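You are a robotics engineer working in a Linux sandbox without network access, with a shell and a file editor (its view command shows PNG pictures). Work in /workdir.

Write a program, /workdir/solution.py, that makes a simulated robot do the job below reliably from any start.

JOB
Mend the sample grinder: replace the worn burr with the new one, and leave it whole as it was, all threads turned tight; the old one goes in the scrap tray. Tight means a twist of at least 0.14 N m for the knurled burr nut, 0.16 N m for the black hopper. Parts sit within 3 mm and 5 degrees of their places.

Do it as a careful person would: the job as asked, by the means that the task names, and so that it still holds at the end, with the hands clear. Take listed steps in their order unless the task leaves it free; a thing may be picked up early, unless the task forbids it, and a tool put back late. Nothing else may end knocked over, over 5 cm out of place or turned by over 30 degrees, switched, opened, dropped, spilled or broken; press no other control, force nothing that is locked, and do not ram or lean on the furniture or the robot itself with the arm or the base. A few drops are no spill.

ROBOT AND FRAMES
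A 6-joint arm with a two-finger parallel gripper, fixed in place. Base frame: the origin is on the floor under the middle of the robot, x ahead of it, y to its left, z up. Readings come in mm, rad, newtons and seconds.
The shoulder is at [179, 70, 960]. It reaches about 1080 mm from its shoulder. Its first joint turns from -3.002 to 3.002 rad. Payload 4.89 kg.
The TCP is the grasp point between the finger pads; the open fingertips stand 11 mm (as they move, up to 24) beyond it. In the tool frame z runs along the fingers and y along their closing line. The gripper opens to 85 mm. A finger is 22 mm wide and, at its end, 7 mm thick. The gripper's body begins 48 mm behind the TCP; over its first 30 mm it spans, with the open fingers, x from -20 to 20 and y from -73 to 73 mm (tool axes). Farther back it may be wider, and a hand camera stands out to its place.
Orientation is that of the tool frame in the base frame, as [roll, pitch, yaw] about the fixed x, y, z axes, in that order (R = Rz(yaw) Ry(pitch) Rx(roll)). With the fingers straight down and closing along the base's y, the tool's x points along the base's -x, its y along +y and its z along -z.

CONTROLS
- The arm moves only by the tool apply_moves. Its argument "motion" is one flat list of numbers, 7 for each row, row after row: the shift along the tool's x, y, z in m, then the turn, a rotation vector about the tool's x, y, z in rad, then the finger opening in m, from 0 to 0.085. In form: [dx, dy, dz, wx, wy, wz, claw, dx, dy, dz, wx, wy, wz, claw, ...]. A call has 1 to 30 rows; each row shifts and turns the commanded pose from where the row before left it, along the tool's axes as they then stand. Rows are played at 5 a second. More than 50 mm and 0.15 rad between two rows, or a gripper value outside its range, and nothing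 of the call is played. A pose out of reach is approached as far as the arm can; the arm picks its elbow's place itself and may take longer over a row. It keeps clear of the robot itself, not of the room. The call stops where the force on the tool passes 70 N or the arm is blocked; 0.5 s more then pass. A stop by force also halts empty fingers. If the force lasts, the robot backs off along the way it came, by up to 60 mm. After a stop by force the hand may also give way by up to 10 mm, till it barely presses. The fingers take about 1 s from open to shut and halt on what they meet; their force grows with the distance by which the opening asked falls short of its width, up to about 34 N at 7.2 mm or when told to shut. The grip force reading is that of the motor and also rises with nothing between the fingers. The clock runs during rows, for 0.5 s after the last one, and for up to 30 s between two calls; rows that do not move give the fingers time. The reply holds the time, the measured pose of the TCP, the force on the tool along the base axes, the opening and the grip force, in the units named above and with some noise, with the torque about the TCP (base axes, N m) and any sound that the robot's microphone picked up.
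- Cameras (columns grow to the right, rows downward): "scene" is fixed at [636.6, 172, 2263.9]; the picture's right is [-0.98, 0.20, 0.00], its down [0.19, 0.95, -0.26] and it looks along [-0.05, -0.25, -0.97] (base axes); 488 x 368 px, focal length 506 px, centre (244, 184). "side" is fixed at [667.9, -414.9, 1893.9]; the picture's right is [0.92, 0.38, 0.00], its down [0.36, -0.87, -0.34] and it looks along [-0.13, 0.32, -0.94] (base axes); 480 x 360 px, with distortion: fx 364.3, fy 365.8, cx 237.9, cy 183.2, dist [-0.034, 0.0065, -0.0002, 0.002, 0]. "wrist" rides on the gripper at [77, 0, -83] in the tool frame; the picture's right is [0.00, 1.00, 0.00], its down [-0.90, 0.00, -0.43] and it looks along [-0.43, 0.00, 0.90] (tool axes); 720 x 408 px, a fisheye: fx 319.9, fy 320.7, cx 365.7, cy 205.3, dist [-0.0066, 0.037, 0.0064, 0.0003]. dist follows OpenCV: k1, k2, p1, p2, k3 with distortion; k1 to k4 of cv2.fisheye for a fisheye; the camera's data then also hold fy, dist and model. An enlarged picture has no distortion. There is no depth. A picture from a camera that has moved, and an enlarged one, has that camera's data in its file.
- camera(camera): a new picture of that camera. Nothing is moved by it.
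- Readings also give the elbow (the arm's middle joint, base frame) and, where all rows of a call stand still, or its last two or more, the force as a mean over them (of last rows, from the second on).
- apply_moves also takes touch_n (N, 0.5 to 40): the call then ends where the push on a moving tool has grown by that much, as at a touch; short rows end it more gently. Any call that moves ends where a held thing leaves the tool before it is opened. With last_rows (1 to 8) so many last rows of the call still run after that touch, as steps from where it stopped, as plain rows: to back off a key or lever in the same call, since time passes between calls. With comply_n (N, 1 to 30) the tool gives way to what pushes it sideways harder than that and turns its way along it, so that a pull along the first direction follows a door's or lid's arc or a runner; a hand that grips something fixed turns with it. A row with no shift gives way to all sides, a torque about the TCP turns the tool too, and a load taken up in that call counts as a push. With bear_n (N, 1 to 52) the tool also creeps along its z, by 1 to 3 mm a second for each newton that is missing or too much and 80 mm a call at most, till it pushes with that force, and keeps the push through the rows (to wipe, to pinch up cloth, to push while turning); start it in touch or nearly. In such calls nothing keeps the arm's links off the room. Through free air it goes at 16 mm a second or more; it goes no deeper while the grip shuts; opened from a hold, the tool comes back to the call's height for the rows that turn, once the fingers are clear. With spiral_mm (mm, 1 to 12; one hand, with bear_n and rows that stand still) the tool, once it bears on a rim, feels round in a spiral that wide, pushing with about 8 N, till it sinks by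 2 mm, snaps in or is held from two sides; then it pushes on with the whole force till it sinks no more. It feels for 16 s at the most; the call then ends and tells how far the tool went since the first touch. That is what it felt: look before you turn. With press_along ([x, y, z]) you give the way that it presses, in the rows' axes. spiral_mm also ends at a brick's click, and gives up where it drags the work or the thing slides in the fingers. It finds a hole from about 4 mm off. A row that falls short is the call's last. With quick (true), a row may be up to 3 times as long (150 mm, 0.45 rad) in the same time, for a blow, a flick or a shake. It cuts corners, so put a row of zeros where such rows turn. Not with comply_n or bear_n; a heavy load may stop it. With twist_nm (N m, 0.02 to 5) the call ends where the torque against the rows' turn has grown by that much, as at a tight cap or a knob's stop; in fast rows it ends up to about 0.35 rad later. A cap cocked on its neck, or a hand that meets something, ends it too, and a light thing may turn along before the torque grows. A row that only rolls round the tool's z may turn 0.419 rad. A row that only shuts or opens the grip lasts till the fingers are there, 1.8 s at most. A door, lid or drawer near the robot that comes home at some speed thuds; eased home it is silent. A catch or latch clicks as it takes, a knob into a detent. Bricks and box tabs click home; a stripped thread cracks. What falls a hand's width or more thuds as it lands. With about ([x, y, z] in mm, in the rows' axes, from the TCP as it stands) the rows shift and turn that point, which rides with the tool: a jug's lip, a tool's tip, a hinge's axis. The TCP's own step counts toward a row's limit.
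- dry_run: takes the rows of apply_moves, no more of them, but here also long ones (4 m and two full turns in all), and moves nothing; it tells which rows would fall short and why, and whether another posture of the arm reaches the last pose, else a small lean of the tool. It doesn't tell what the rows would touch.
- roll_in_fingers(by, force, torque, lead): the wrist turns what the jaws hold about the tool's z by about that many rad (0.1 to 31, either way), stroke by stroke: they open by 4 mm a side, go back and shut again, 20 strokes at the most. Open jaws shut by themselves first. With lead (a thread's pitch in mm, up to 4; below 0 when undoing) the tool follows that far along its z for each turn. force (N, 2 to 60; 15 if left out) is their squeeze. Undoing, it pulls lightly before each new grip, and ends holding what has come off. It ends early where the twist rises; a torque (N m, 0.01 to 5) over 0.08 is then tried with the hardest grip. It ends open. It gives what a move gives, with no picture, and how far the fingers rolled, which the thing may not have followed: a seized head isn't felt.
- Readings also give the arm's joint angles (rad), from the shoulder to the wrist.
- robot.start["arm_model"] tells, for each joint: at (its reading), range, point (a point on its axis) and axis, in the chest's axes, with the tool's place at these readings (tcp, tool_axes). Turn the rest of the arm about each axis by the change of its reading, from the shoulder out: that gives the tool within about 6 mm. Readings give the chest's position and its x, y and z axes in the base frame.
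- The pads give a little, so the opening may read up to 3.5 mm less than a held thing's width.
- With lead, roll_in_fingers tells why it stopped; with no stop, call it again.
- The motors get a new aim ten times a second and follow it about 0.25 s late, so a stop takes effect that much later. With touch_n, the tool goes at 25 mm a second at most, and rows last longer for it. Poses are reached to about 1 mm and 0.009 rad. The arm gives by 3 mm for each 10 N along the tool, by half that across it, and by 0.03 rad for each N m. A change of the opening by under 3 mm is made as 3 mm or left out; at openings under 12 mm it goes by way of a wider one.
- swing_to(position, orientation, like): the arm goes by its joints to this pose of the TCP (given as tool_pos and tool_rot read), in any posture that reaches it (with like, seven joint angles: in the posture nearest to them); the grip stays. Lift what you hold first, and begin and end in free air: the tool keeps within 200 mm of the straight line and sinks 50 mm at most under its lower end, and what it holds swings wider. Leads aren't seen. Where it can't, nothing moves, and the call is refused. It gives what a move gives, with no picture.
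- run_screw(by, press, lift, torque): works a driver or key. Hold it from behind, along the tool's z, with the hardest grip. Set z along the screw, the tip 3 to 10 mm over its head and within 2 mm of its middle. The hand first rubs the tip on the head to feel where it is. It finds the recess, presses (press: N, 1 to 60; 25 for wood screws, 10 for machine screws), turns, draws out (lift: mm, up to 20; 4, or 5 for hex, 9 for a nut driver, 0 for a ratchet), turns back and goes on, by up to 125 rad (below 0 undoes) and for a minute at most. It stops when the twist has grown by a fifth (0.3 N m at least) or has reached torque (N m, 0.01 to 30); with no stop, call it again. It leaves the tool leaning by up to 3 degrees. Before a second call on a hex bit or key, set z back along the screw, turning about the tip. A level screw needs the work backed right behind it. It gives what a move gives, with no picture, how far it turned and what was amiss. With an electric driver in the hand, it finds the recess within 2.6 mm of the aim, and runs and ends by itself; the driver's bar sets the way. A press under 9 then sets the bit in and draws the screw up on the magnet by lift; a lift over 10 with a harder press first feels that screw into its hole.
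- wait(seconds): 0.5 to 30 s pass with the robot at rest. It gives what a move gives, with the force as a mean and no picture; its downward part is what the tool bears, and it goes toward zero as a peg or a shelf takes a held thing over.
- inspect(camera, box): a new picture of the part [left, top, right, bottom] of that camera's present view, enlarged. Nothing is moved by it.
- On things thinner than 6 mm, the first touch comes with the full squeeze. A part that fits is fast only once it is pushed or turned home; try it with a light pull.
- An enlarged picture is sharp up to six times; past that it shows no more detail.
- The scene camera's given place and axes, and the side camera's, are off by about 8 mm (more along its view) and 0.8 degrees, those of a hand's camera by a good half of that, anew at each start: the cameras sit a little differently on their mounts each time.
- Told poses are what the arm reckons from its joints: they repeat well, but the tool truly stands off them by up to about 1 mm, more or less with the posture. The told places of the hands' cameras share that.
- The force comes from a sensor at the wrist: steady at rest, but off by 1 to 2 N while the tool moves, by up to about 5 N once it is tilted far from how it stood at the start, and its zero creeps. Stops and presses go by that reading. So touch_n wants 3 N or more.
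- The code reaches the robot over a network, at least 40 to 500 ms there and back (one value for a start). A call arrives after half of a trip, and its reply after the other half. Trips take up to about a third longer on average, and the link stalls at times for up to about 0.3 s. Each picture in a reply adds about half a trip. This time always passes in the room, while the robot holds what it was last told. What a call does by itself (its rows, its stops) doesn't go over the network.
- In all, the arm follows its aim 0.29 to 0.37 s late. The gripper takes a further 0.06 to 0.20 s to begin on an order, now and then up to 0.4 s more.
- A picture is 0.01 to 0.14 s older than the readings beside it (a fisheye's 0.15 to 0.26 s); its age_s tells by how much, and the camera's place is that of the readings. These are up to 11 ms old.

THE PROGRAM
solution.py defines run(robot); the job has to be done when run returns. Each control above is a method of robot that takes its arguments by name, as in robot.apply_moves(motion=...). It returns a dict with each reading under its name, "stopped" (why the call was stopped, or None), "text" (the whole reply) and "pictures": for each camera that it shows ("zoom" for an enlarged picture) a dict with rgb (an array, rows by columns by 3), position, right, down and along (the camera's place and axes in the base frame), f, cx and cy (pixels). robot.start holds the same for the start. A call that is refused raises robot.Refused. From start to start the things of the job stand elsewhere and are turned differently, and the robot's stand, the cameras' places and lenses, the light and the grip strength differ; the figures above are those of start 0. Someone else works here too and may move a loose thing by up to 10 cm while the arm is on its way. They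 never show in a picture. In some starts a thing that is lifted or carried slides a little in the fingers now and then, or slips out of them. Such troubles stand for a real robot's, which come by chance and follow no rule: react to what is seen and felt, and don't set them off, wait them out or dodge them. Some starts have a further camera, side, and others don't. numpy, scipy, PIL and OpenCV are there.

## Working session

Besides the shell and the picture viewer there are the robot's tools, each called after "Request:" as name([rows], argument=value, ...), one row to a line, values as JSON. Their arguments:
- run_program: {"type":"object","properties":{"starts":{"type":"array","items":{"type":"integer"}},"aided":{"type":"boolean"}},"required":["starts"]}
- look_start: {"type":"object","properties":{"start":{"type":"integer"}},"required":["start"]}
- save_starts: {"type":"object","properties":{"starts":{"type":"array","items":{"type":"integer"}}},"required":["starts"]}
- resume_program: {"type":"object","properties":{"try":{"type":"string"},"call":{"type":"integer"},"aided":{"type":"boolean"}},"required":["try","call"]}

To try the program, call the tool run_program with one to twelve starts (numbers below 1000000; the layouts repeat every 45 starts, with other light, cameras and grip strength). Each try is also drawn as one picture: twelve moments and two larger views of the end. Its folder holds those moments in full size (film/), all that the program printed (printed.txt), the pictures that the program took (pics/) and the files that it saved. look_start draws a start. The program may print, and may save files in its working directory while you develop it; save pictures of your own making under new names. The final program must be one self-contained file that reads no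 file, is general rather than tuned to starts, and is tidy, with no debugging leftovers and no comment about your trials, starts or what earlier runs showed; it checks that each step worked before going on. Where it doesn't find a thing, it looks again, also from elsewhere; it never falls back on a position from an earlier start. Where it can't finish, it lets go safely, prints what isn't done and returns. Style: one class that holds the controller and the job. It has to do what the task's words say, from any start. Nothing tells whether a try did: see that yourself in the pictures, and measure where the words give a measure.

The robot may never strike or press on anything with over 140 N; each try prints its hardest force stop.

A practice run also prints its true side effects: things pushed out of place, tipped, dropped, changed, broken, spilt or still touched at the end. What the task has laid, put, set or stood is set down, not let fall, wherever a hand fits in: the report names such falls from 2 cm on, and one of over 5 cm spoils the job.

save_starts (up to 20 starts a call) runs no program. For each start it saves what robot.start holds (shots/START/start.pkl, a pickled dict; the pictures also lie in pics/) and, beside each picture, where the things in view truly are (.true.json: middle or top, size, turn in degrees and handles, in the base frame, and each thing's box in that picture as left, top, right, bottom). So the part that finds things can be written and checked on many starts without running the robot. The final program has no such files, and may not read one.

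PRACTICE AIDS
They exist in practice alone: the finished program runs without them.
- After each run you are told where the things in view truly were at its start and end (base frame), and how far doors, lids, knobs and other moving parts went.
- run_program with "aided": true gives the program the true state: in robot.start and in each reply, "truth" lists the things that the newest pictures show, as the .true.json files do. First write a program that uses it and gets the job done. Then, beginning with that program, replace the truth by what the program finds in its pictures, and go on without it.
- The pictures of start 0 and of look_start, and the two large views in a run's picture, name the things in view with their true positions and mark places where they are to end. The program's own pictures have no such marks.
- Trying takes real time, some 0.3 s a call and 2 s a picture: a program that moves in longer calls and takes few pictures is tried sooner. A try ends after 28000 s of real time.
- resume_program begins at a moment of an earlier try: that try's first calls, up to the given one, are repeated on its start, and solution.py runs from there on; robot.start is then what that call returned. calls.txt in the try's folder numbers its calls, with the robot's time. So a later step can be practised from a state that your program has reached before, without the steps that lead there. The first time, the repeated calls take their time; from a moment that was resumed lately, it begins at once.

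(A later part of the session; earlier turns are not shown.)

Request:
run_program(starts=[137,138,139,140,141,142,143,144,145,146,147,148], aided=true)

```text
start 137: the program ran to its end; ended at 670 s after 343 calls; force stops 0; side effects: none; picture: runs/036_start137/film.png
truly, at the start (base frame, mm): sample grinder middle [671.0, -225.0, 999.0], turned 177.0 degrees; new burr middle [558.0, -88.0, 922.0], turned -146.0 degrees; red cutting ring middle [670.0, -247.0, 1061.0], turned 177.0 degrees; knurled burr nut middle [670.0, -247.0, 1084.0], turned 177.0 degrees; black hopper middle [670.0, -247.0, 1088.0], turned 177.0 degrees; scrap top [900.0, -234.0, 914.0], turned -162.0 degrees
truly, at the end (base frame, mm): sample grinder middle [671.0, -225.0, 999.0], turned 177.0 degrees; new burr middle [670.0, -247.0, 1065.0], turned -156.0 degrees; red cutting ring middle [670.0, -248.0, 1061.0], turned 155.0 degrees; knurled burr nut middle [670.0, -247.0, 1084.0], turned 59.0 degrees; black hopper middle [670.0, -247.0, 1089.0], turned -63.0 degrees; worn burr middle [899.0, -232.0, 926.0], turned 171.0 degrees; scrap top [900.0, -234.0, 914.0], turned -162.0 degrees; scrap tray middle [900.0, -234.0, 921.0], turned -162.0 degrees; grinder leaflet middle [740.0, -519.0, 1043.0], turned 177.0 degrees; top sink unit drawer middle [946.0, -272.0, 777.0], slid to 0.0 (shut 0.0, open 475.0); tea towel middle [1201.0, -320.0, 911.0], its own corners [[996.0, -162.0, 911.0], [993.0, -463.0, 911.0], [1396.0, -472.0, 911.0], [1398.0, -171.0, 911.0]], 100% lying open
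truly, parts that move: top sink unit drawer slides from 0 (shut) to 475 (open) mm: 0 at the start, 0 to 0 on the way, 0 at the end; second sink unit drawer slides from 0 (shut) to 475 (open) mm: 0 at the start, 0 to 0 on the way, 0 at the end
The grinder is mended.

start 138: the program ran to its end; ended at 1354 s after 543 calls; force stops 0; side effects: none; picture: runs/036_start138/film.png
truly, at the start (base frame, mm): sample grinder middle [563.0, -220.0, 999.0], turned -166.0 degrees; new burr middle [438.0, -292.0, 922.0], turned 66.0 degrees; red cutting ring middle [568.0, -242.0, 1061.0], turned -166.0 degrees; knurled burr nut middle [568.0, -242.0, 1084.0], turned -166.0 degrees; black hopper middle [568.0, -242.0, 1088.0], turned -166.0 degrees; worn burr middle [568.0, -242.0, 1065.0], turned -166.0 degrees; scrap top [731.0, -112.0, 914.0], turned -179.0 degrees; grinder leaflet middle [604.0, -437.0, 1043.0], turned -177.0 degrees
truly, at the end (base frame, mm): sample grinder middle [563.0, -220.0, 999.0], turned -166.0 degrees; new burr middle [568.0, -242.0, 1065.0], turned 45.0 degrees; red cutting ring middle [568.0, -242.0, 1061.0], turned -166.0 degrees; knurled burr nut middle [568.0, -242.0, 1084.0], turned 134.0 degrees; black hopper middle [568.0, -242.0, 1089.0], turned 70.0 degrees; worn burr middle [731.0, -115.0, 926.0], turned 173.0 degrees; scrap top [731.0, -112.0, 914.0], turned -179.0 degrees; scrap tray middle [731.0, -112.0, 921.0], turned -179.0 degrees; grinder leaflet middle [609.0, -447.0, 1043.0], turned -175.0 degrees; top sink unit drawer middle [796.0, -272.0, 777.0], slid to 0.0 (shut 0.0, open 475.0); tea towel middle [1051.0, -320.0, 911.0], its own corners [[846.0, -162.0, 911.0], [843.0, -463.0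, 911.0], [1246.0, -472.0, 911.0], [1248.0, -171.0, 911.0]], 100% lying open
truly, parts that move: top sink unit drawer slides from 0 (shut) to 475 (open) mm: 0 at the start, 0 to 0 on the way, 0 at the end; second sink unit drawer slides from 0 (shut) to 475 (open) mm: 0 at the start, 0 to 0 on the way, 0 at the end
Setback: the new burr slipped out of the fingers.
Setback: the fingers met something on their way to the new burr.
The grinder is mended.

start 139: the program ran to its end; ended at 871 s after 362 calls; force stops 0; side effects: none; picture: runs/036_start139/film.png
truly, at the start (base frame, mm): sample grinder middle [741.0, -339.0, 999.0], turned 162.0 degrees; new burr middle [575.0, -129.0, 922.0], turned -115.0 degrees; red cutting ring middle [734.0, -361.0, 1061.0], turned 162.0 degrees; knurled burr nut middle [734.0, -361.0, 1084.0], turned 162.0 degrees; black hopper middle [734.0, -361.0, 1088.0], turned 162.0 degrees; worn burr middle [734.0, -361.0, 1065.0], turned 162.0 degrees; scrap top [925.0, -235.0, 914.0], turned -179.0 degrees
truly, at the end (base frame, mm): sample grinder middle [741.0, -339.0, 999.0], turned 162.0 degrees; new burr middle [733.0, -360.0, 1065.0], turned -124.0 degrees; red cutting ring middle [733.0, -361.0, 1061.0], turned -130.0 degrees; knurled burr nut middle [734.0, -361.0, 1084.0], turned 126.0 degrees; black hopper middle [734.0, -361.0, 1089.0], turned -11.0 degrees; worn burr middle [924.0, -236.0, 926.0], turned 143.0 degrees; scrap top [925.0, -235.0, 914.0], turned -179.0 degrees; scrap tray middle [925.0, -235.0, 921.0], turned -179.0 degrees; top sink unit drawer middle [946.0, -322.0, 777.0], slid to 0.0 (shut 0.0, open 475.0); grinder leaflet middle [753.0, -571.0, 1043.0], turned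 178.0 degrees; tea towel middle [1201.0, -370.0, 911.0], its own corners [[996.0, -212.0, 911.0], [993.0, -513.0, 911.0], [1396.0, -522.0, 911.0], [1398.0, -221.0, 911.0]], 100% lying open
truly, parts that move: top sink unit drawer slides from 0 (shut) to 475 (open) mm: 0 at the start, 0 to 0 on the way, 0 at the end; second sink unit drawer slides from 0 (shut) to 475 (open) mm: 0 at the start, 0 to 0 on the way, 0 at the end
Setback: the worn burr slipped out of the fingers.
Setback: the ring slipped out of the fingers.
The grinder is mended.

start 140: the program ran to its end; ended at 752 s after 344 calls; force stops 0; side effects: none; picture: runs/036_start140/film.png
truly, at the start (base frame, mm): sample grinder middle [700.0, -309.0, 999.0], turned 173.0 degrees; new burr middle [538.0, -330.0, 922.0], turned -41.0 degrees; red cutting ring middle [697.0, -332.0, 1061.0], turned 173.0 degrees; knurled burr nut middle [697.0, -332.0, 1084.0], turned 173.0 degrees; black hopper middle [697.0, -332.0, 1088.0], turned 173.0 degrees; scrap top [854.0, -300.0, 914.0], turned 173.0 degrees
truly, at the end (base frame, mm): sample grinder middle [700.0, -309.0, 999.0], turned 173.0 degrees; new burr middle [697.0, -331.0, 1065.0], turned -30.0 degrees; red cutting ring middle [698.0, -332.0, 1061.0], turned 146.0 degrees; knurled burr nut middle [697.0, -332.0, 1084.0], turned -97.0 degrees; black hopper middle [697.0, -332.0, 1089.0], turned 75.0 degrees; worn burr middle [855.0, -302.0, 926.0], turned 66.0 degrees; scrap top [854.0, -300.0, 914.0], turned 173.0 degrees; scrap tray middle [854.0, -300.0, 921.0], turned 173.0 degrees; grinder leaflet middle [715.0, -567.0, 1043.0], turned 170.0 degrees; top sink unit drawer middle [896.0, -372.0, 777.0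], slid to 0.0 (shut 0.0, open 475.0); tea towel middle [1151.0, -420.0, 911.0], its own corners [[946.0, -262.0, 911.0], [943.0, -563.0, 911.0], [1346.0, -572.0, 911.0], [1348.0, -271.0, 911.0]], 100% lying open
truly, parts that move: top sink unit drawer slides from 0 (shut) to 475 (open) mm: 0 at the start, 0 to 0 on the way, 0 at the end; second sink unit drawer slides from 0 (shut) to 475 (open) mm: 0 at the start, 0 to 0 on the way, 0 at the end
Setback: the hopper slipped out of the fingers.
The grinder is mended.

start 141: the program ran to its end; ended at 752 s after 341 calls; force stops 0; side effects: none; picture: runs/036_start141/film.png
truly, at the start (base frame, mm): sample grinder middle [630.0, -262.0, 999.0], turned -136.0 degrees; new burr middle [644.0, -75.0, 922.0], turned -118.0 degrees; red cutting ring middle [646.0, -278.0, 1061.0], turned -136.0 degrees; knurled burr nut middle [646.0, -278.0, 1084.0], turned -136.0 degrees; black hopper middle [646.0, -278.0, 1088.0], turned -136.0 degrees; worn burr middle [646.0, -278.0, 1065.0], turned -136.0 degrees; scrap top [866.0, -239.0, 914.0], turned 155.0 degrees
truly, at the end (base frame, mm): sample grinder middle [630.0, -262.0, 999.0], turned -136.0 degrees; new burr middle [646.0, -278.0, 1065.0], turned -128.0 degrees; red cutting ring middle [646.0, -278.0, 1061.0], turned -137.0 degrees; knurled burr nut middle [646.0, -278.0, 1084.0], turned -38.0 degrees; black hopper middle [646.0, -278.0, 1089.0], turned 97.0 degrees; worn burr middle [866.0, -240.0, 926.0], turned 175.0 degrees; scrap top [866.0, -239.0, 914.0], turned 155.0 degrees; scrap tray middle [866.0, -239.0, 921.0], turned 155.0 degrees; grinder leaflet middle [700.0, -507.0, 1043.0], turned -173.0 degrees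; tea towel middle [1151.0, -320.0, 911.0], its own corners [[946.0, -162.0, 911.0], [943.0, -463.0, 911.0], [1346.0, -472.0, 911.0], [1348.0, -171.0, 911.0]], 100% lying open; top sink unit drawer middle [896.0, -272.0, 777.0], slid to 0.0 (shut 0.0, open 475.0)
truly, parts that move: top sink unit drawer slides from 0 (shut) to 475 (open) mm: 0 at the start, 0 to 0 on the way, 0 at the end; second sink unit drawer slides from 0 (shut) to 475 (open) mm: 0 at the start, 0 to 0 on the way, 0 at the end
Setback: the new burr is no longer where it was.
The grinder is mended.

start 142: the program ran to its end; ended at 1085 s after 519 calls; force stops 0; side effects: none; picture: runs/036_start142/film.png
truly, at the start (base frame, mm): sample grinder middle [650.0, -340.0, 999.0], turned 177.0 degrees; new burr middle [648.0, -166.0, 922.0], turned -175.0 degrees; red cutting ring middle [649.0, -363.0, 1061.0], turned 177.0 degrees; knurled burr nut middle [649.0, -363.0, 1084.0], turned 177.0 degrees; black hopper middle [649.0, -363.0, 1088.0], turned 177.0 degrees; scrap top [759.0, -165.0, 914.0], turned -150.0 degrees
truly, at the end (base frame, mm): sample grinder middle [650.0, -340.0, 999.0], turned 177.0 degrees; new burr middle [649.0, -363.0, 1065.0], turned 172.0 degrees; black hopper middle [649.0, -363.0, 1089.0], turned 41.0 degrees; worn burr middle [761.0, -165.0, 926.0], turned 120.0 degrees; scrap top [759.0, -165.0, 914.0], turned -150.0 degrees; scrap tray middle [759.0, -165.0, 921.0], turned -150.0 degrees; top sink unit drawer middle [846.0, -322.0, 777.0], slid to 0.0 (shut 0.0, open 475.0); grinder leaflet middle [640.0, -563.0, 1043.0], turned 176.0 degrees
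truly, parts that move: top sink unit drawer slides from 0 (shut) to 475 (open) mm: 0 at the start, 0 to 0 on the way, 0 at the end; second sink unit drawer slides from 0 (shut) to 475 (open) mm: 0 at the start, 0 to 0 on the way, 0 at the end
Setback: the worn burr slipped out of the fingers.
Setback: the fingers met something on their way to the worn burr.
Setback: the new burr is no longer where it was.
Setback: the fingers met something on their way to the new burr.
Setback: the hand met something on its way down.
Setback: the hopper sat badly in the fingers.
The grinder is mended.

start 143: the program ran to its end; ended at 786 s after 359 calls; force stops 0; side effects: none; picture: runs/036_start143/film.png
truly, at the start (base frame, mm): sample grinder middle [579.0, -315.0, 999.0], turned 149.0 degrees; new burr middle [447.0, -169.0, 922.0], turned -106.0 degrees; red cutting ring middle [568.0, -334.0, 1061.0], turned 149.0 degrees; knurled burr nut middle [568.0, -334.0, 1084.0], turned 149.0 degrees; black hopper middle [568.0, -334.0, 1088.0], turned 149.0 degrees; worn burr middle [568.0, -334.0, 1065.0], turned 149.0 degrees; scrap top [813.0, -286.0, 914.0], turned 159.0 degrees
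truly, at the end (base frame, mm): sample grinder middle [579.0, -315.0, 999.0], turned 149.0 degrees; new burr middle [568.0, -334.0, 1065.0], turned -107.0 degrees; red cutting ring middle [567.0, -334.0, 1061.0], turned 77.0 degrees; knurled burr nut middle [567.0, -334.0, 1084.0], turned -179.0 degrees; black hopper middle [567.0, -334.0, 1089.0], turned 20.0 degrees; worn burr middle [813.0, -287.0, 926.0], turned 106.0 degrees; scrap top [813.0, -286.0, 914.0], turned 159.0 degrees; scrap tray middle [813.0, -286.0, 921.0], turned 159.0 degrees; tea towel middle [1101.0, -420.0, 911.0], its own corners [[896.0, -262.0, 911.0], [893.0, -563.0, 911.0], [1296.0, -572.0, 911.0], [1298.0, -271.0, 911.0]], 100% lying open; grinder leaflet middle [670.0, -618.0, 1043.0], turned 179.0 degrees; top sink unit drawer middle [846.0, -372.0, 777.0], slid to 0.0 (shut 0.0, open 475.0)
truly, parts that move: top sink unit drawer slides from 0 (shut) to 475 (open) mm: 0 at the start, 0 to 0 on the way, 0 at the end; second sink unit drawer slides from 0 (shut) to 475 (open) mm: 0 at the start, 0 to 0 on the way, 0 at the end
The grinder is mended.

start 144: the program ran to its end; ended at 728 s after 376 calls; force stops 0; side effects: none; picture: runs/036_start144/film.png
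truly, at the start (base frame, mm): sample grinder middle [783.0, -317.0, 999.0], turned -174.0 degrees; new burr middle [454.0, -386.0, 922.0], turned 140.0 degrees; red cutting ring middle [785.0, -339.0, 1061.0], turned -174.0 degrees; knurled burr nut middle [785.0, -339.0, 1084.0], turned -174.0 degrees; black hopper middle [785.0, -339.0, 1088.0], turned -174.0 degrees; worn burr middle [785.0, -339.0, 1065.0], turned -174.0 degrees; scrap top [602.0, -249.0, 914.0], turned 150.0 degrees
truly, at the end (base frame, mm): sample grinder middle [779.0, -317.0, 999.0], turned -170.0 degrees; new burr middle [784.0, -340.0, 1065.0], turned 153.0 degrees; red cutting ring middle [783.0, -340.0, 1061.0], turned -170.0 degrees; knurled burr nut middle [783.0, -339.0, 1084.0], turned 113.0 degrees; black hopper middle [783.0, -339.0, 1089.0], turned -1.0 degrees; worn burr middle [603.0, -249.0, 926.0], turned -113.0 degrees; scrap top [602.0, -249.0, 914.0], turned 150.0 degrees; scrap tray middle [602.0, -249.0, 921.0], turned 150.0 degrees; grinder leaflet middle [664.0, -605.0, 1043.0], turned -176.0 degrees
truly, parts that move: top sink unit drawer slides from 0 (shut) to 475 (open) mm: 0 at the start, 0 to 0 on the way, 0 at the end; second sink unit drawer slides from 0 (shut) to 475 (open) mm: 0 at the start, 0 to 0 on the way, 0 at the end
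Setback: the hopper slipped out of the fingers.
Setback: the nut slipped out of the fingers.
The grinder is mended.

start 145: the program ran to its end; ended at 1002 s after 433 calls; force stops 0; side effects: none; picture: runs/036_start145/film.png
truly, at the start (base frame, mm): sample grinder middle [749.0, -298.0, 999.0], turned 177.0 degrees; new burr middle [627.0, -246.0, 922.0], turned 57.0 degrees; red cutting ring middle [748.0, -321.0, 1061.0], turned 177.0 degrees; knurled burr nut middle [748.0, -321.0, 1084.0], turned 177.0 degrees; black hopper middle [748.0, -321.0, 1088.0], turned 177.0 degrees; worn burr middle [748.0, -321.0, 1065.0], turned 177.0 degrees; scrap top [907.0, -341.0, 914.0], turned -172.0 degrees
truly, at the end (base frame, mm): sample grinder middle [749.0, -298.0, 999.0], turned 177.0 degrees; new burr middle [749.0, -321.0, 1065.0], turned 58.0 degrees; red cutting ring middle [748.0, -320.0, 1061.0], turned 178.0 degrees; knurled burr nut middle [748.0, -321.0, 1084.0], turned 138.0 degrees; black hopper middle [748.0, -321.0, 1089.0], turned 52.0 degrees; worn burr middle [906.0, -340.0, 926.0], turned 48.0 degrees; scrap top [907.0, -341.0, 914.0], turned -172.0 degrees; scrap tray middle [907.0, -341.0, 921.0], turned -172.0 degrees; grinder leaflet middle [743.0, -584.0, 1043.0], turned 176.0 degrees; top sink unit drawer middle [946.0, -372.0, 777.0], slid to 0.0 (shut 0.0, open 475.0); tea towel middle [1201.0, -420.0, 911.0], its own corners [[996.0, -262.0, 911.0], [993.0, -563.0, 911.0], [1396.0, -572.0, 911.0], [1398.0, -271.0, 911.0]], 100% lying open
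truly, parts that move: top sink unit drawer slides from 0 (shut) to 475 (open) mm: 0 at the start, 0 to 0 on the way, 0 at the end; second sink unit drawer slides from 0 (shut) to 475 (open) mm: 0 at the start, 0 to 0 on the way, 0 at the end
Setback: the nut slipped out of the fingers.
The grinder is mended.

start 146: the program ran to its end; ended at 740 s after 331 calls; force stops 0; side effects: none; picture: runs/036_start146/film.png
truly, at the start (base frame, mm): sample grinder middle [775.0, -230.0, 999.0], turned 162.0 degrees; new burr middle [657.0, -141.0, 922.0], turned 82.0 degrees; red cutting ring middle [768.0, -252.0, 1061.0], turned 162.0 degrees; knurled burr nut middle [768.0, -252.0, 1084.0], turned 162.0 degrees; black hopper middle [768.0, -252.0, 1088.0], turned 162.0 degrees; scrap top [951.0, -163.0, 914.0], turned 178.0 degrees
truly, at the end (base frame, mm): sample grinder middle [775.0, -230.0, 999.0], turned 162.0 degrees; new burr middle [768.0, -252.0, 1065.0], turned 76.0 degrees; red cutting ring middle [768.0, -252.0, 1061.0], turned -175.0 degrees; knurled burr nut middle [768.0, -252.0, 1084.0], turned 145.0 degrees; black hopper middle [768.0, -252.0, 1089.0], turned 37.0 degrees; worn burr middle [950.0, -165.0, 926.0], turned 138.0 degrees; scrap top [951.0, -163.0, 914.0], turned 178.0 degrees; scrap tray middle [951.0, -163.0, 921.0], turned 178.0 degrees; grinder leaflet middle [798.0, -483.0, 1043.0], turned 177.0 degrees; top sink unit drawer middle [996.0, -272.0, 777.0], slid to 0.0 (shut 0.0, open 475.0); tea towel middle [1251.0, -320.0, 911.0], its own corners [[1046.0, -162.0, 911.0], [1043.0, -463.0, 911.0], [1446.0, -472.0, 911.0], [1448.0, -171.0, 911.0]], 100% lying open
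truly, parts that move: top sink unit drawer slides from 0 (shut) to 475 (open) mm: 0 at the start, 0 to 0 on the way, 0 at the end; second sink unit drawer slides from 0 (shut) to 475 (open) mm: 0 at the start, 0 to 0 on the way, 0 at the end
The grinder is mended.

start 147: the program ran to its end; ended at 654 s after 323 calls; force stops 0; side effects: none; picture: runs/036_start147/film.png
truly, at the start (base frame, mm): sample grinder middle [598.0, -367.0, 999.0], turned -179.0 degrees; new burr middle [504.0, -265.0, 922.0], turned -96.0 degrees; red cutting ring middle [598.0, -389.0, 1061.0], turned -179.0 degrees; knurled burr nut middle [598.0, -389.0, 1084.0], turned -179.0 degrees; black hopper middle [598.0, -389.0, 1088.0], turned -179.0 degrees; scrap top [775.0, -256.0, 914.0], turned 173.0 degrees
truly, at the end (base frame, mm): sample grinder middle [597.0, -367.0, 999.0], turned -179.0 degrees; new burr middle [598.0, -390.0, 1065.0], turned -91.0 degrees; red cutting ring middle [598.0, -389.0, 1061.0], turned -179.0 degrees; knurled burr nut middle [598.0, -389.0, 1084.0], turned -154.0 degrees; black hopper middle [598.0, -389.0, 1089.0], turned 57.0 degrees; worn burr middle [775.0, -257.0, 926.0], turned 164.0 degrees; scrap top [775.0, -256.0, 914.0], turned 173.0 degrees; scrap tray middle [775.0, -256.0, 921.0], turned 173.0 degrees; grinder leaflet middle [690.0, -565.0, 1043.0], turned -180.0 degrees; top sink unit drawer middle [896.0, -322.0, 777.0], slid to 0.0 (shut 0.0, open 475.0); tea towel middle [1151.0, -370.0, 911.0], its own corners [[946.0, -212.0, 911.0], [943.0, -513.0, 911.0], [1346.0, -522.0, 911.0], [1348.0, -221.0, 911.0]], 100% lying open
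truly, parts that move: top sink unit drawer slides from 0 (shut) to 475 (open) mm: 0 at the start, 0 to 0 on the way, 0 at the end; second sink unit drawer slides from 0 (shut) to 475 (open) mm: 0 at the start, 0 to 0 on the way, 0 at the end
The grinder is mended.

start 148: the program ran to its end; ended at 705 s after 365 calls; force stops 0; side effects: none; picture: runs/036_start148/film.png
truly, at the start (base frame, mm): sample grinder middle [646.0, -284.0, 999.0], turned -166.0 degrees; new burr middle [531.0, -222.0, 922.0], turned 106.0 degrees; red cutting ring middle [651.0, -306.0, 1061.0], turned -166.0 degrees; knurled burr nut middle [651.0, -306.0, 1084.0], turned -166.0 degrees; black hopper middle [651.0, -306.0, 1088.0], turned -166.0 degrees; scrap top [824.0, -273.0, 914.0], turned -174.0 degrees
truly, at the end (base frame, mm): sample grinder middle [646.0, -284.0, 999.0], turned -166.0 degrees; new burr middle [652.0, -306.0, 1065.0], turned 105.0 degrees; red cutting ring middle [652.0, -306.0, 1061.0], turned 174.0 degrees; knurled burr nut middle [651.0, -306.0, 1084.0], turned 53.0 degrees; black hopper middle [651.0, -306.0, 1089.0], turned 69.0 degrees; worn burr middle [823.0, -274.0, 926.0], turned 118.0 degrees; scrap top [824.0, -273.0, 914.0], turned -174.0 degrees; scrap tray middle [824.0, -273.0, 921.0], turned -174.0 degrees; grinder leaflet middle [699.0, -564.0, 1043.0], turned 178.0 degrees; top sink unit drawer middle [896.0, -322.0, 777.0], slid to 0.0 (shut 0.0, open 475.0); tea towel middle [1151.0, -370.0, 911.0], its own corners [[946.0, -212.0, 911.0], [943.0, -513.0, 911.0], [1346.0, -522.0, 911.0], [1348.0, -221.0, 911.0]], 100% lying open
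truly, parts that move: top sink unit drawer slides from 0 (shut) to 475 (open) mm: 0 at the start, 0 to 0 on the way, 0 at the end; second sink unit drawer slides from 0 (shut) to 475 (open) mm: 0 at the start, 0 to 0 on the way, 0 at the end
Setback: the new burr slipped out of the fingers.
The grinder is mended.
```

```bash
cd /workdir; echo == 138; awk '/> fit new burr/{p=1} /> fit nut/{p=0} p' runs/036_start138/log.txt | grep "lie \|> turn_over\|> shove\|! fit\|> lay_down\|> lose\|> changes\|TRACK\|> wide\|> insert" | cut -c1-190; echo == 142; grep "lie \|> turn_over\|> shove\|! fit\|! disc\|> lay_down\|> lose\|> changes\|TRACK\|> wide\|touch_n': 10\|> fit\|< look_in" runs/036_start142/log.txt | cut -c1-190;  echo == 145; grep "lie \|> turn_over\|> shove\|! fit\|! rem\|> lay_down\|> lose\|> changes\|TRACK\|> wide\|touch_n': 10\|> fit" runs/036_start145/log.txt | cut -c1-190; grep -h TRACK runs/036_*/log.txt
```

```text
== 138
 169  354.8 > lose new burr (444.2 -312.7 1021.7)
 169  354.8 ! fit InterruptedError('the new burr slipped out of the fingers')
 183  383.2    lie new burr score 0.37 c=(454.4 -364.6 927.0) n=(-0.00 -0.94 -0.34) tilt 110 err (71.4 -104.6 3.0) truetilt 110 yaw -146.0
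 191  412.9    lie new burr score 0.44 c=(493.5 -368.0 935.0) n=(-0.00 -0.94 -0.34) tilt 110 err (110.5 -108.0 11.0) truetilt 110 yaw -146.0
 191  412.9 > turn_over new burr
 194  446.9 ! fit InterruptedError('the fingers met something on their way to the new burr')
 207  473.2    lie new burr score 0.43 c=(457.0 -385.8 935.0) n=(0.09 -0.94 -0.34) tilt 110 err (74.0 -125.8 11.0) truetilt 110 yaw -146.0
 215  501.4    lie new burr score 0.39 c=(457.8 -385.8 935.0) n=(0.09 -0.94 -0.34) tilt 110 err (74.8 -125.8 11.0) truetilt 110 yaw -146.0
 215  501.4 > changes new burr
 239  578.1    lie new burr score 0.37 c=(589.0 -149.3 925.0) n=(-0.90 -0.26 -0.34) tilt 110 err (206.0 110.7 1.0) truetilt 110 yaw -146.0
 247  606.3    lie new burr score 0.34 c=(589.8 -148.4 927.0) n=(-0.90 -0.26 -0.34) tilt 110 err (206.8 111.6 3.0) truetilt 110 yaw -146.0
 257  653.9    lie new burr score 0.38 c=(754.6 -308.2 931.0) n=(-0.09 -0.94 -0.34) tilt 110 err (371.6 -48.2 7.0) truetilt 110 yaw -146.0
 265  681.8    lie new burr score 0.35 c=(750.3 -306.5 927.0) n=(-0.17 -0.92 -0.34) tilt 110 err (367.3 -46.5 3.0) truetilt 110 yaw -146.0
 275  728.1    lie new burr score 0.35 c=(623.1 -276.4 927.0) n=(0.80 -0.49 -0.34) tilt 110 err (240.1 -16.4 3.0) truetilt 110 yaw -146.0
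 286  766.1    lie new burr score 0.36 c=(607.6 -227.7 932.1) n=(0.00 0.00 1.00) tilt 0 err (224.6 32.3 8.1) truetilt 110 yaw -146.0
 294  793.6    lie new burr score 0.32 c=(628.0 -262.5 933.0) n=(0.84 -0.42 -0.34) tilt 110 err (245.0 -2.5 9.0) truetilt 110 yaw -146.0
 294  793.6 > wide_survey
 313  863.3    lie new burr score 0.33 c=(693.3 -113.4 925.0) n=(-0.94 0.00 -0.34) tilt 110 err (310.3 146.6 1.0) truetilt 110 yaw -146.0
 325  899.6    lie new burr score 0.63 c=(383.5 -259.7 925.0) n=(-0.17 -0.92 -0.34) tilt 110 err (0.5 0.3 1.0) truetilt 110 yaw -146.0
 325  899.6 > turn_over new burr
 331  925.9 > lay_down
 351  968.8    lie new burr score 0.82 c=(544.4 -71.5 922.1) n=(0.00 0.00 1.00) tilt 0 err (-0.6 0.5 0.1) truetilt 0 yaw 58.0
 362 1007.1 > insert new burr (-0.4)
== 142
  58  111.6 < look_in_hand True foot (-0.1 0.2 71.9) n (0.2 -0.1)
  77  149.4 < look_in_hand True foot (0.8 -0.5 33.9) n (-0.2 0.2)
  85  166.3 TRACK hopper (528.6 -207.2 910.4) -> (648.8 -356.7 910.4) true [529.0, -207.0, 952.0]
 129  258.8 < look_in_hand True foot (0.2 -0.1 26.0) n (0.1 0.1)
 143  286.5 > lose worn burr (782.4 -363.3 1074.4)
 143  286.5 ! discard InterruptedError('the worn burr slipped out of the fingers')
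 159  310.8    lie worn burr score 0.37 c=(797.7 -167.1 927.1) n=(-0.75 -0.57 -0.34) tilt 110 err (30.7 271.9 5.1) truetilt 0 yaw 168.0
 167  339.4    lie worn burr score 0.34 c=(779.8 -122.1 925.2) n=(0.09 0.94 -0.34) tilt 110 err (12.8 316.9 3.2) truetilt 0 yaw 168.0
 181  388.8    lie worn burr score 0.96 c=(766.4 -438.7 922.4) n=(0.00 0.00 1.00) tilt 0 err (-0.6 0.3 0.4) truetilt 0 yaw 168.0
 192  424.5 ! discard InterruptedError('the fingers met something on their way to the worn burr')
 208  454.1    lie worn burr score 0.36 c=(800.2 -168.0 927.1) n=(-0.75 -0.57 -0.34) tilt 110 err (33.2 271.0 5.1) truetilt 0 yaw 168.0
 216  481.9    lie worn burr score 0.34 c=(804.5 -164.6 929.2) n=(-0.80 -0.49 -0.34) tilt 110 err (37.5 274.4 7.2) truetilt 0 yaw 168.0
 230  531.0    lie worn burr score 0.98 c=(765.9 -439.5 922.4) n=(0.00 0.00 1.00) tilt 0 err (-1.1 -0.5 0.4) truetilt 0 yaw 168.0
 245  568.5 < look_in_hand True foot (0.0 -0.1 26.1) n (13.2 -0.4)
 252  577.7 > fit new burr
 262  592.3 ! fit InterruptedError('the new burr is no longer where it was')
 266  596.9 TRACK new burr (648.3 -167.1 910.4) -> (600.6 -213.4 910.4) true [601.0, -213.0, 922.0]
 266  596.9 > fit new burr
 275  610.8 ! fit InterruptedError('the fingers met something on their way to the new burr')
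 278  615.3 > fit new burr
 292  639.3 < look_in_hand True foot (0.3 -0.1 25.3) n (-1.4 0.1)
 299  651.9 > fit nut
 315  675.8    ~ {'touch_n': 10.0} stopped in row 4: touch p (549.5 -242.0 974.5) F (0.2 -0.4 0.4) op 20.7
 315  675.8 ! fit InterruptedError('the hand met something on its way down')
 317  678.8 > fit nut
 323  685.6 < look_in_hand True foot (-0.2 -0.1 26.0) n (0.0 -0.2)
 379  802.8 > fit ring
 396  829.0 < look_in_hand True foot (-0.3 0.0 33.6) n (-0.0 -0.4)
 402  842.1 > fit hopper
 419  867.1    lie hopper score 0.45 c=(648.4 -367.6 1093.9) n=(0.00 0.00 1.00) tilt 0 err (104.4 -191.6 141.9) truetilt 0 yaw 5.0
 427  890.1    lie hopper score 0.43 c=(643.8 -369.9 1084.9) n=(0.00 0.00 1.00) tilt 0 err (99.8 -193.9 132.9) truetilt 0 yaw 5.0
 439  929.1    lie hopper score 0.34 c=(648.8 -292.1 944.5) n=(-0.99 0.00 -0.12) tilt 97 err (104.8 -116.1 -7.5) truetilt 0 yaw 5.0
 439  929.1 > changes hopper
 463  979.9 < look_in_hand True foot (-0.1 0.2 91.6) n (0.3 -0.1)
 467  986.8 < look_in_hand True foot (-0.4 -0.1 91.8) n (0.5 0.1)
 470  994.1 ! fit InterruptedError('the hopper sat badly in the fingers')
 473  997.3 > fit hopper
 485 1019.4 < look_in_hand True foot (0.0 -0.3 72.6) n (-1.1 -0.0)
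== 145
 123  253.3 > lose nut (644.2 -321.3 1109.3)
 123  253.3 ! remove InterruptedError('the nut slipped out of the fingers')
 139  280.7    lie nut score 0.33 c=(667.6 -351.1 920.3) n=(1.00 0.09 0.00) tilt 90 err (25.6 -170.1 3.3) truetilt 0 yaw 112.0
 139  280.7 > changes nut
 162  351.8    lie nut score 0.39 c=(802.5 -230.0 920.3) n=(-0.98 0.17 0.00) tilt 90 err (160.5 -49.0 3.3) truetilt 0 yaw 112.0
 174  396.6    lie nut score 0.40 c=(793.8 -372.3 920.3) n=(-0.09 -1.00 0.00) tilt 90 err (151.8 -191.3 3.3) truetilt 0 yaw 112.0
 184  440.0    lie nut score 0.36 c=(510.4 -417.0 928.3) n=(-1.00 0.00 0.00) tilt 90 err (-131.6 -236.0 11.3) truetilt 0 yaw 112.0
 195  483.1    lie nut score 0.47 c=(793.2 -373.0 920.3) n=(-0.09 -1.00 0.00) tilt 90 err (151.2 -192.0 3.3) truetilt 0 yaw 112.0
 203  516.6    lie nut score 0.43 c=(793.7 -373.0 920.3) n=(0.09 1.00 0.00) tilt 90 err (151.7 -192.0 3.3) truetilt 0 yaw 112.0
 203  516.6 > wide_survey
 223  586.8    lie nut score 0.96 c=(642.1 -181.4 917.5) n=(0.00 0.00 -1.00) tilt 180 err (0.1 -0.4 0.5) truetilt 0 yaw 112.0
 260  680.5 > fit new burr
 283  719.7 > fit nut
 360  867.9 > fit ring
 383  910.1 > fit hopper
 177  389.3 TRACK ring (516.5 -391.4 910.2) -> (574.6 -395.7 910.2) true [574.0, -397.0, 926.0]
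 163  375.6 TRACK new burr (644.5 -75.4 910.4) -> (597.0 -98.9 910.4) true [597.0, -99.0, 922.0]
  85  166.3 TRACK hopper (528.6 -207.2 910.4) -> (648.8 -356.7 910.4) true [529.0, -207.0, 952.0]
 266  596.9 TRACK new burr (648.3 -167.1 910.4) -> (600.6 -213.4 910.4) true [601.0, -213.0, 922.0]
 175  379.4 TRACK hopper (747.5 -418.6 909.1) -> (633.3 -447.4 909.1) true [748.0, -419.0, 952.0]
 248  537.0 TRACK hopper (633.3 -447.4 909.1) -> (572.9 -328.7 909.1) true [748.0, -419.0, 952.0]
```

```bash
cd /workdir && grep -B1 "TRACK" runs/035_*/log.txt runs/036_*/log.txt | grep " m " | cut -c1-200; echo; grep -h " m hopper" runs/03[1256]_*/log.txt | python3 -c "
import sys,re,numpy as np
g=[];b=[]
for l in sys.stdin:
    m=re.search(r'r=(\S+) q=(\S+) c=\((\S+) (\S+) (\S+)\).*err\((\S+) (\S+) (\S+)\)',l)
    if not m: continue
    v=list(map(float,m.groups()))
    if 985<v[4]<1010: (g if np.hypot(v[5],v[6])<5 else b).append(v[:2])
g=np.array(g);print(len(g),np.percentile(g,[0,5,50],axis=0)); print(sorted(b)[::-1][:15])
"
```

```text
runs/035_start116/log.txt- 181  376.3    m hopper r=0.86 q=0.97 c=(626.8 -102.9 995.7) n=(0.0 0.0) err(-0.2 -0.9 1.2) truetilt 0 (-0.16 -0.27)True
runs/035_start116/log.txt- 191  396.3    m nut r=0.89 q=0.98 c=(593.7 -250.8 924.3) n=(0.0 0.0) err(-0.3 -0.8 -0.2) truetilt 0 (0.08 0.92)True
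runs/035_start117/log.txt- 122  265.4    m hopper r=0.84 q=0.98 c=(578.1 191.9 996.7) n=(0.0 0.0) err(1.1 -0.1 2.2) truetilt 0 (-0.16 -0.27)True
runs/035_start117/log.txt- 275  547.7    m hopper r=0.91 q=0.97 c=(577.7 191.6 996.2) n=(0.0 0.0) err(0.7 -0.4 1.7) truetilt 0 (-0.18 -0.27)True
runs/035_start119/log.txt- 120  269.3    m hopper r=0.84 q=0.98 c=(567.6 -187.0 995.6) n=(0.0 0.0) err(0.6 0.0 1.1) truetilt 0 (-0.17 -0.27)True
runs/035_start119/log.txt- 286  596.0    m hopper r=0.85 q=0.99 c=(566.8 -186.7 995.6) n=(0.0 0.0) err(-0.2 0.3 1.1) truetilt 0 (-0.15 -0.26)True
runs/035_start120/log.txt- 122  251.0    m hopper r=0.86 q=0.99 c=(432.0 -619.8 995.5) n=(0.0 0.0) err(-0.0 1.2 1.0) truetilt 0 (-0.17 -0.28)True
runs/035_start120/log.txt- 158  311.2    m hopper r=0.90 q=0.97 c=(432.2 -619.1 994.2) n=(0.0 0.0) err(0.2 1.9 -0.3) truetilt 0 (-0.15 -0.22)True
runs/035_start120/log.txt- 183  349.2    m hopper r=0.86 q=1.00 c=(432.2 -619.3 995.2) n=(0.0 0.0) err(0.2 1.7 0.7) truetilt 0 (-0.16 -0.27)True
runs/035_start121/log.txt- 120  250.5    m hopper r=0.86 q=0.97 c=(673.5 -149.9 994.9) n=(0.0 0.0) err(0.5 0.1 0.4) truetilt 0 (-0.17 -0.27)True
runs/035_start135/log.txt- 126  283.8    m hopper r=0.82 q=0.98 c=(810.2 -311.1 996.7) n=(0.0 0.0) err(-0.8 -0.1 2.2) truetilt 0 (-0.15 -0.27)True
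runs/035_start135/log.txt- 210  462.6    m hopper r=0.84 q=0.97 c=(809.9 -311.2 996.3) n=(0.0 0.0) err(-1.1 -0.2 1.8) truetilt 0 (-0.15 -0.28)True
runs/035_start136/log.txt- 156  309.8    m hopper r=0.82 q=0.99 c=(503.2 -281.3 995.9) n=(0.0 0.0) err(0.2 0.7 1.4) truetilt 0 (-0.15 -0.22)True
runs/035_start136/log.txt- 181  349.7    m hopper r=0.77 q=0.99 c=(503.6 -281.0 996.6) n=(0.0 0.0) err(0.6 1.0 2.1) truetilt 0 (-0.16 -0.25)True
runs/036_start140/log.txt- 177  389.3    m ring r=0.94 q=0.99 c=(574.0 -396.7 941.2) n=(0.0 0.0) err(-0.0 0.3 -0.8) truetilt 0 (0.90 -0.09)True
runs/036_start141/log.txt- 163  375.6    m new burr r=0.95 q=1.00 c=(597.3 -98.8 928.6) n=(0.0 0.0) err(0.3 0.2 -5.4) truetilt 0 (-0.18 -0.27)True
runs/036_start142/log.txt-  85  166.3    m hopper r=0.62 q=0.75 c=(648.9 -356.9 998.1) n=(0.0 0.0) err(119.9 -149.9 3.6) truetilt 0 (-0.13 -0.14)True
runs/036_start142/log.txt- 266  596.9    m new burr r=0.89 q=1.00 c=(601.0 -213.8 929.7) n=(0.0 0.0) err(-0.0 -0.8 -4.3) truetilt 0 (-0.17 -0.23)True
runs/036_start143/log.txt- 175  379.4    m hopper r=0.54 q=0.72 c=(633.9 -448.3 992.5) n=(0.0 0.0) err(-114.1 -29.3 -2.0) truetilt 0 (0.01 -0.03)True
runs/036_start143/log.txt- 248  537.0    m hopper r=0.58 q=0.73 c=(572.8 -328.8 994.9) n=(0.0 0.0) err(-175.2 90.2 0.4) truetilt 0 (-0.14 -0.17)True

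110 [[0.74 0.95]
 [0.79 0.97]
 [0.84 0.98]]
[[0.65, 0.68], [0.64, 0.66], [0.63, 0.65], [0.62, 0.75], [0.6, 0.62], [0.59, 0.57], [0.58, 0.73], [0.58, 0.64], [0.55, 0.64], [0.54, 0.72], [0.5, 0.61], [0.49, 0.64], [0.49, 0.58], [0.45, 0.62], [0.44, 0.62]]
```

```bash
cd /workdir && python3 - <<'EOF'
import re,glob,numpy as np
H={'hopper':85,'ring':32,'nut':15,'new burr':24,'worn burr':24}
for name,h in H.items():
    g=[];b=[]
    for f in glob.glob('runs/0[23]*/log.txt'):
        for l in open(f):
            m=re.search(r' m '+name+r' r=(\S+) q=(\S+) c=\((\S+) (\S+) (\S+)\).*err\((\S+) (\S+) (\S+)\) truetilt (\d+).*(True|False)',l)
            if not m or m.group(10)=='False': continue
            v=list(map(float,m.groups()[:9]))
            if -8<v[4]-h-910<13 and v[0]>.45 and v[1]>.7: (g if np.hypot(v[5],v[6])<6 and v[8] in(0,180) else b).append((v[1],v[0],v[8],f[5:18],l[:5]))
    print(name,len(g),'true lowest q',[x[:2] for x in sorted(g)[:10]]); print('    false',sorted(b)[::-1][:8])
EOF
```

```text
hopper 209 true lowest q [(0.9, 0.62), (0.93, 0.79), (0.94, 0.81), (0.94, 0.85), (0.95, 0.81), (0.95, 0.81), (0.95, 0.82), (0.95, 0.83), (0.96, 0.8), (0.96, 0.81)]
    false [(0.76, 0.5, 0.0, '034_start135/', ' 159 '), (0.75, 0.62, 0.0, '036_start142/', '  85 '), (0.73, 0.58, 0.0, '036_start143/', ' 248 '), (0.72, 0.54, 0.0, '036_start143/', ' 175 ')]
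ring 189 true lowest q [(0.93, 0.92), (0.95, 0.88), (0.97, 0.94), (0.98, 0.93), (0.98, 0.95), (0.99, 0.93), (0.99, 0.93), (0.99, 0.93), (0.99, 0.93), (0.99, 0.93)]
    false [(1.0, 0.91, 6.0, '026_start14/l', '  95 '), (1.0, 0.77, 6.0, '026_start14/l', '  94 ')]
nut 215 true lowest q [(0.82, 0.62), (0.95, 0.79), (0.95, 0.84), (0.95, 0.86), (0.95, 0.89), (0.96, 0.85), (0.96, 0.86), (0.96, 0.87), (0.97, 0.78), (0.97, 0.83)]
    false [(1.0, 0.89, 159.0, '024_start96/l', ' 265 '), (1.0, 0.89, 159.0, '024_start96/l', ' 255 ')]
new burr 300 true lowest q [(0.98, 0.79), (0.99, 0.73), (0.99, 0.75), (0.99, 0.77), (0.99, 0.78), (0.99, 0.78), (0.99, 0.78), (0.99, 0.79), (0.99, 0.82), (0.99, 0.82)]
    false []
worn burr 167 true lowest q [(0.88, 0.9), (0.89, 0.9), (0.9, 0.91), (0.91, 0.9), (0.91, 0.9), (0.91, 0.91), (0.91, 0.91), (0.91, 0.91), (0.92, 0.84), (0.92, 0.9)]
    false [(0.97, 0.85, 0.0, '021_start58/l', ' 206 '), (0.94, 0.84, 0.0, '021_start58/l', ' 196 '), (0.88, 0.91, 0.0, '021_start58/l', ' 218 ')]
```

```bash
cd /workdir && grep -c "> changes" runs/*/log.txt | grep -v ":0"; cat runs/036_start138/pics/033_wrist.json; echo; sed -n 213,232p runs/036_start138/calls.txt; ls runs/036_start138/pics | grep wrist.png | tr '\n' ' '; grep -c camera runs/036_start138/calls.txt; ls runs/036_start138/pics/*wrist.png | wc -l; sed -n 1,25p dev/t13.py
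```

```text
runs/016_start1/log.txt:1
runs/019_start3/log.txt:1
runs/021_start64/log.txt:1
runs/024_start96/log.txt:1
runs/024_start99/log.txt:1
runs/025_start21/log.txt:1
runs/028_start21/log.txt:1
runs/034_start120/log.txt:6
runs/036_start138/log.txt:1
runs/036_start142/log.txt:1
runs/036_start143/log.txt:1
runs/036_start145/log.txt:1

213 497.6 s inspect
214 501.4 s apply_moves
215 501.7 s inspect
216 529.9 s apply_moves
217 533.1 s apply_moves
218 533.4 s camera
219 537.5 s apply_moves
220 537.8 s camera
221 542.0 s apply_moves
222 542.2 s camera
223 546.4 s apply_moves
224 546.7 s camera
225 552.5 s apply_moves
226 552.7 s camera
227 556.1 s apply_moves
228 556.4 s camera
229 559.2 s apply_moves
230 559.4 s camera
231 560.0 s inspect
232 564.8 s apply_moves
000_wrist.png 004_wrist.png 008_wrist.png 011_wrist.png 015_wrist.png 019_wrist.png 034_wrist.png 037_wrist.png 040_wrist.png 044_wrist.png 047_wrist.png 082_wrist.png 084_wrist.png 103_wrist.png 106_wrist.png 163_wrist.png 165_wrist.png 183_wrist.png 186_wrist.png 193_wrist.png 207_wrist.png 210_wrist.png 235_wrist.png 237_wrist.png 259_wrist.png 261_wrist.png 263_wrist.png 265_wrist.png 267_wrist.png 269_wrist.png 272_wrist.png 293_wrist.png 313_wrist.png 324_wrist.png 344_wrist.png 346_wrist.png 349_wrist.png 351_wrist.png 353_wrist.png 365_wrist.png 392_wrist.png 423_wrist.png 426_wrist.png 526_wrist.png 529_wrist.png 550_wrist.png 553_wrist.png 598_wrist.png 48
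48
import pickle,sys,glob,numpy as np,time
sys.path.insert(0,'dev'); import main
from multiprocessing import Pool
def one(f):
    d=pickle.load(open(f,'rb'))
    g=main.GrinderMender.__new__(main.GrinderMender); g.mount=d['mount']; g.axis=d['axis']; g.bench=d['bench']; g.wood=d["wood"]; g.places={}
    notes=[]; g.note=lambda *a:notes.append(round(float(a[1]),2))
    views=[dict(v,rgb=v['rgb'].astype(np.float32),tone=np.sqrt(v['rgb'].astype(np.float32)+4)) for v in d['views']]
    t0=time.process_time(); lie=g.find_lie(views,d['name'],d['near'],d['floors']); t=d['truth']
    az=np.degrees(np.arctan2(lie.normal[1],lie.normal[0]))
    return f"{f[5:]} {d['name']} sc {lie.score:.2f} tilt {np.degrees(np.arccos(lie.normal[2])):.0f}/{t['tilt']} az {az:.0f}/{t['yaw']} err {np.round(g.middle(d['name'],lie)-t['centre'],1)} {notes} cpu {time.process_time()-t0:.0f}"
if __name__=='__main__':
    fs=sorted(sum([glob.glob(a) for a in sys.argv[1:]],[]))
    with Pool(4) as p:
        for r in p.imap(one,fs): print(r)cat: runs/036_start138/pics/033_wrist.json: No such file or directory
```

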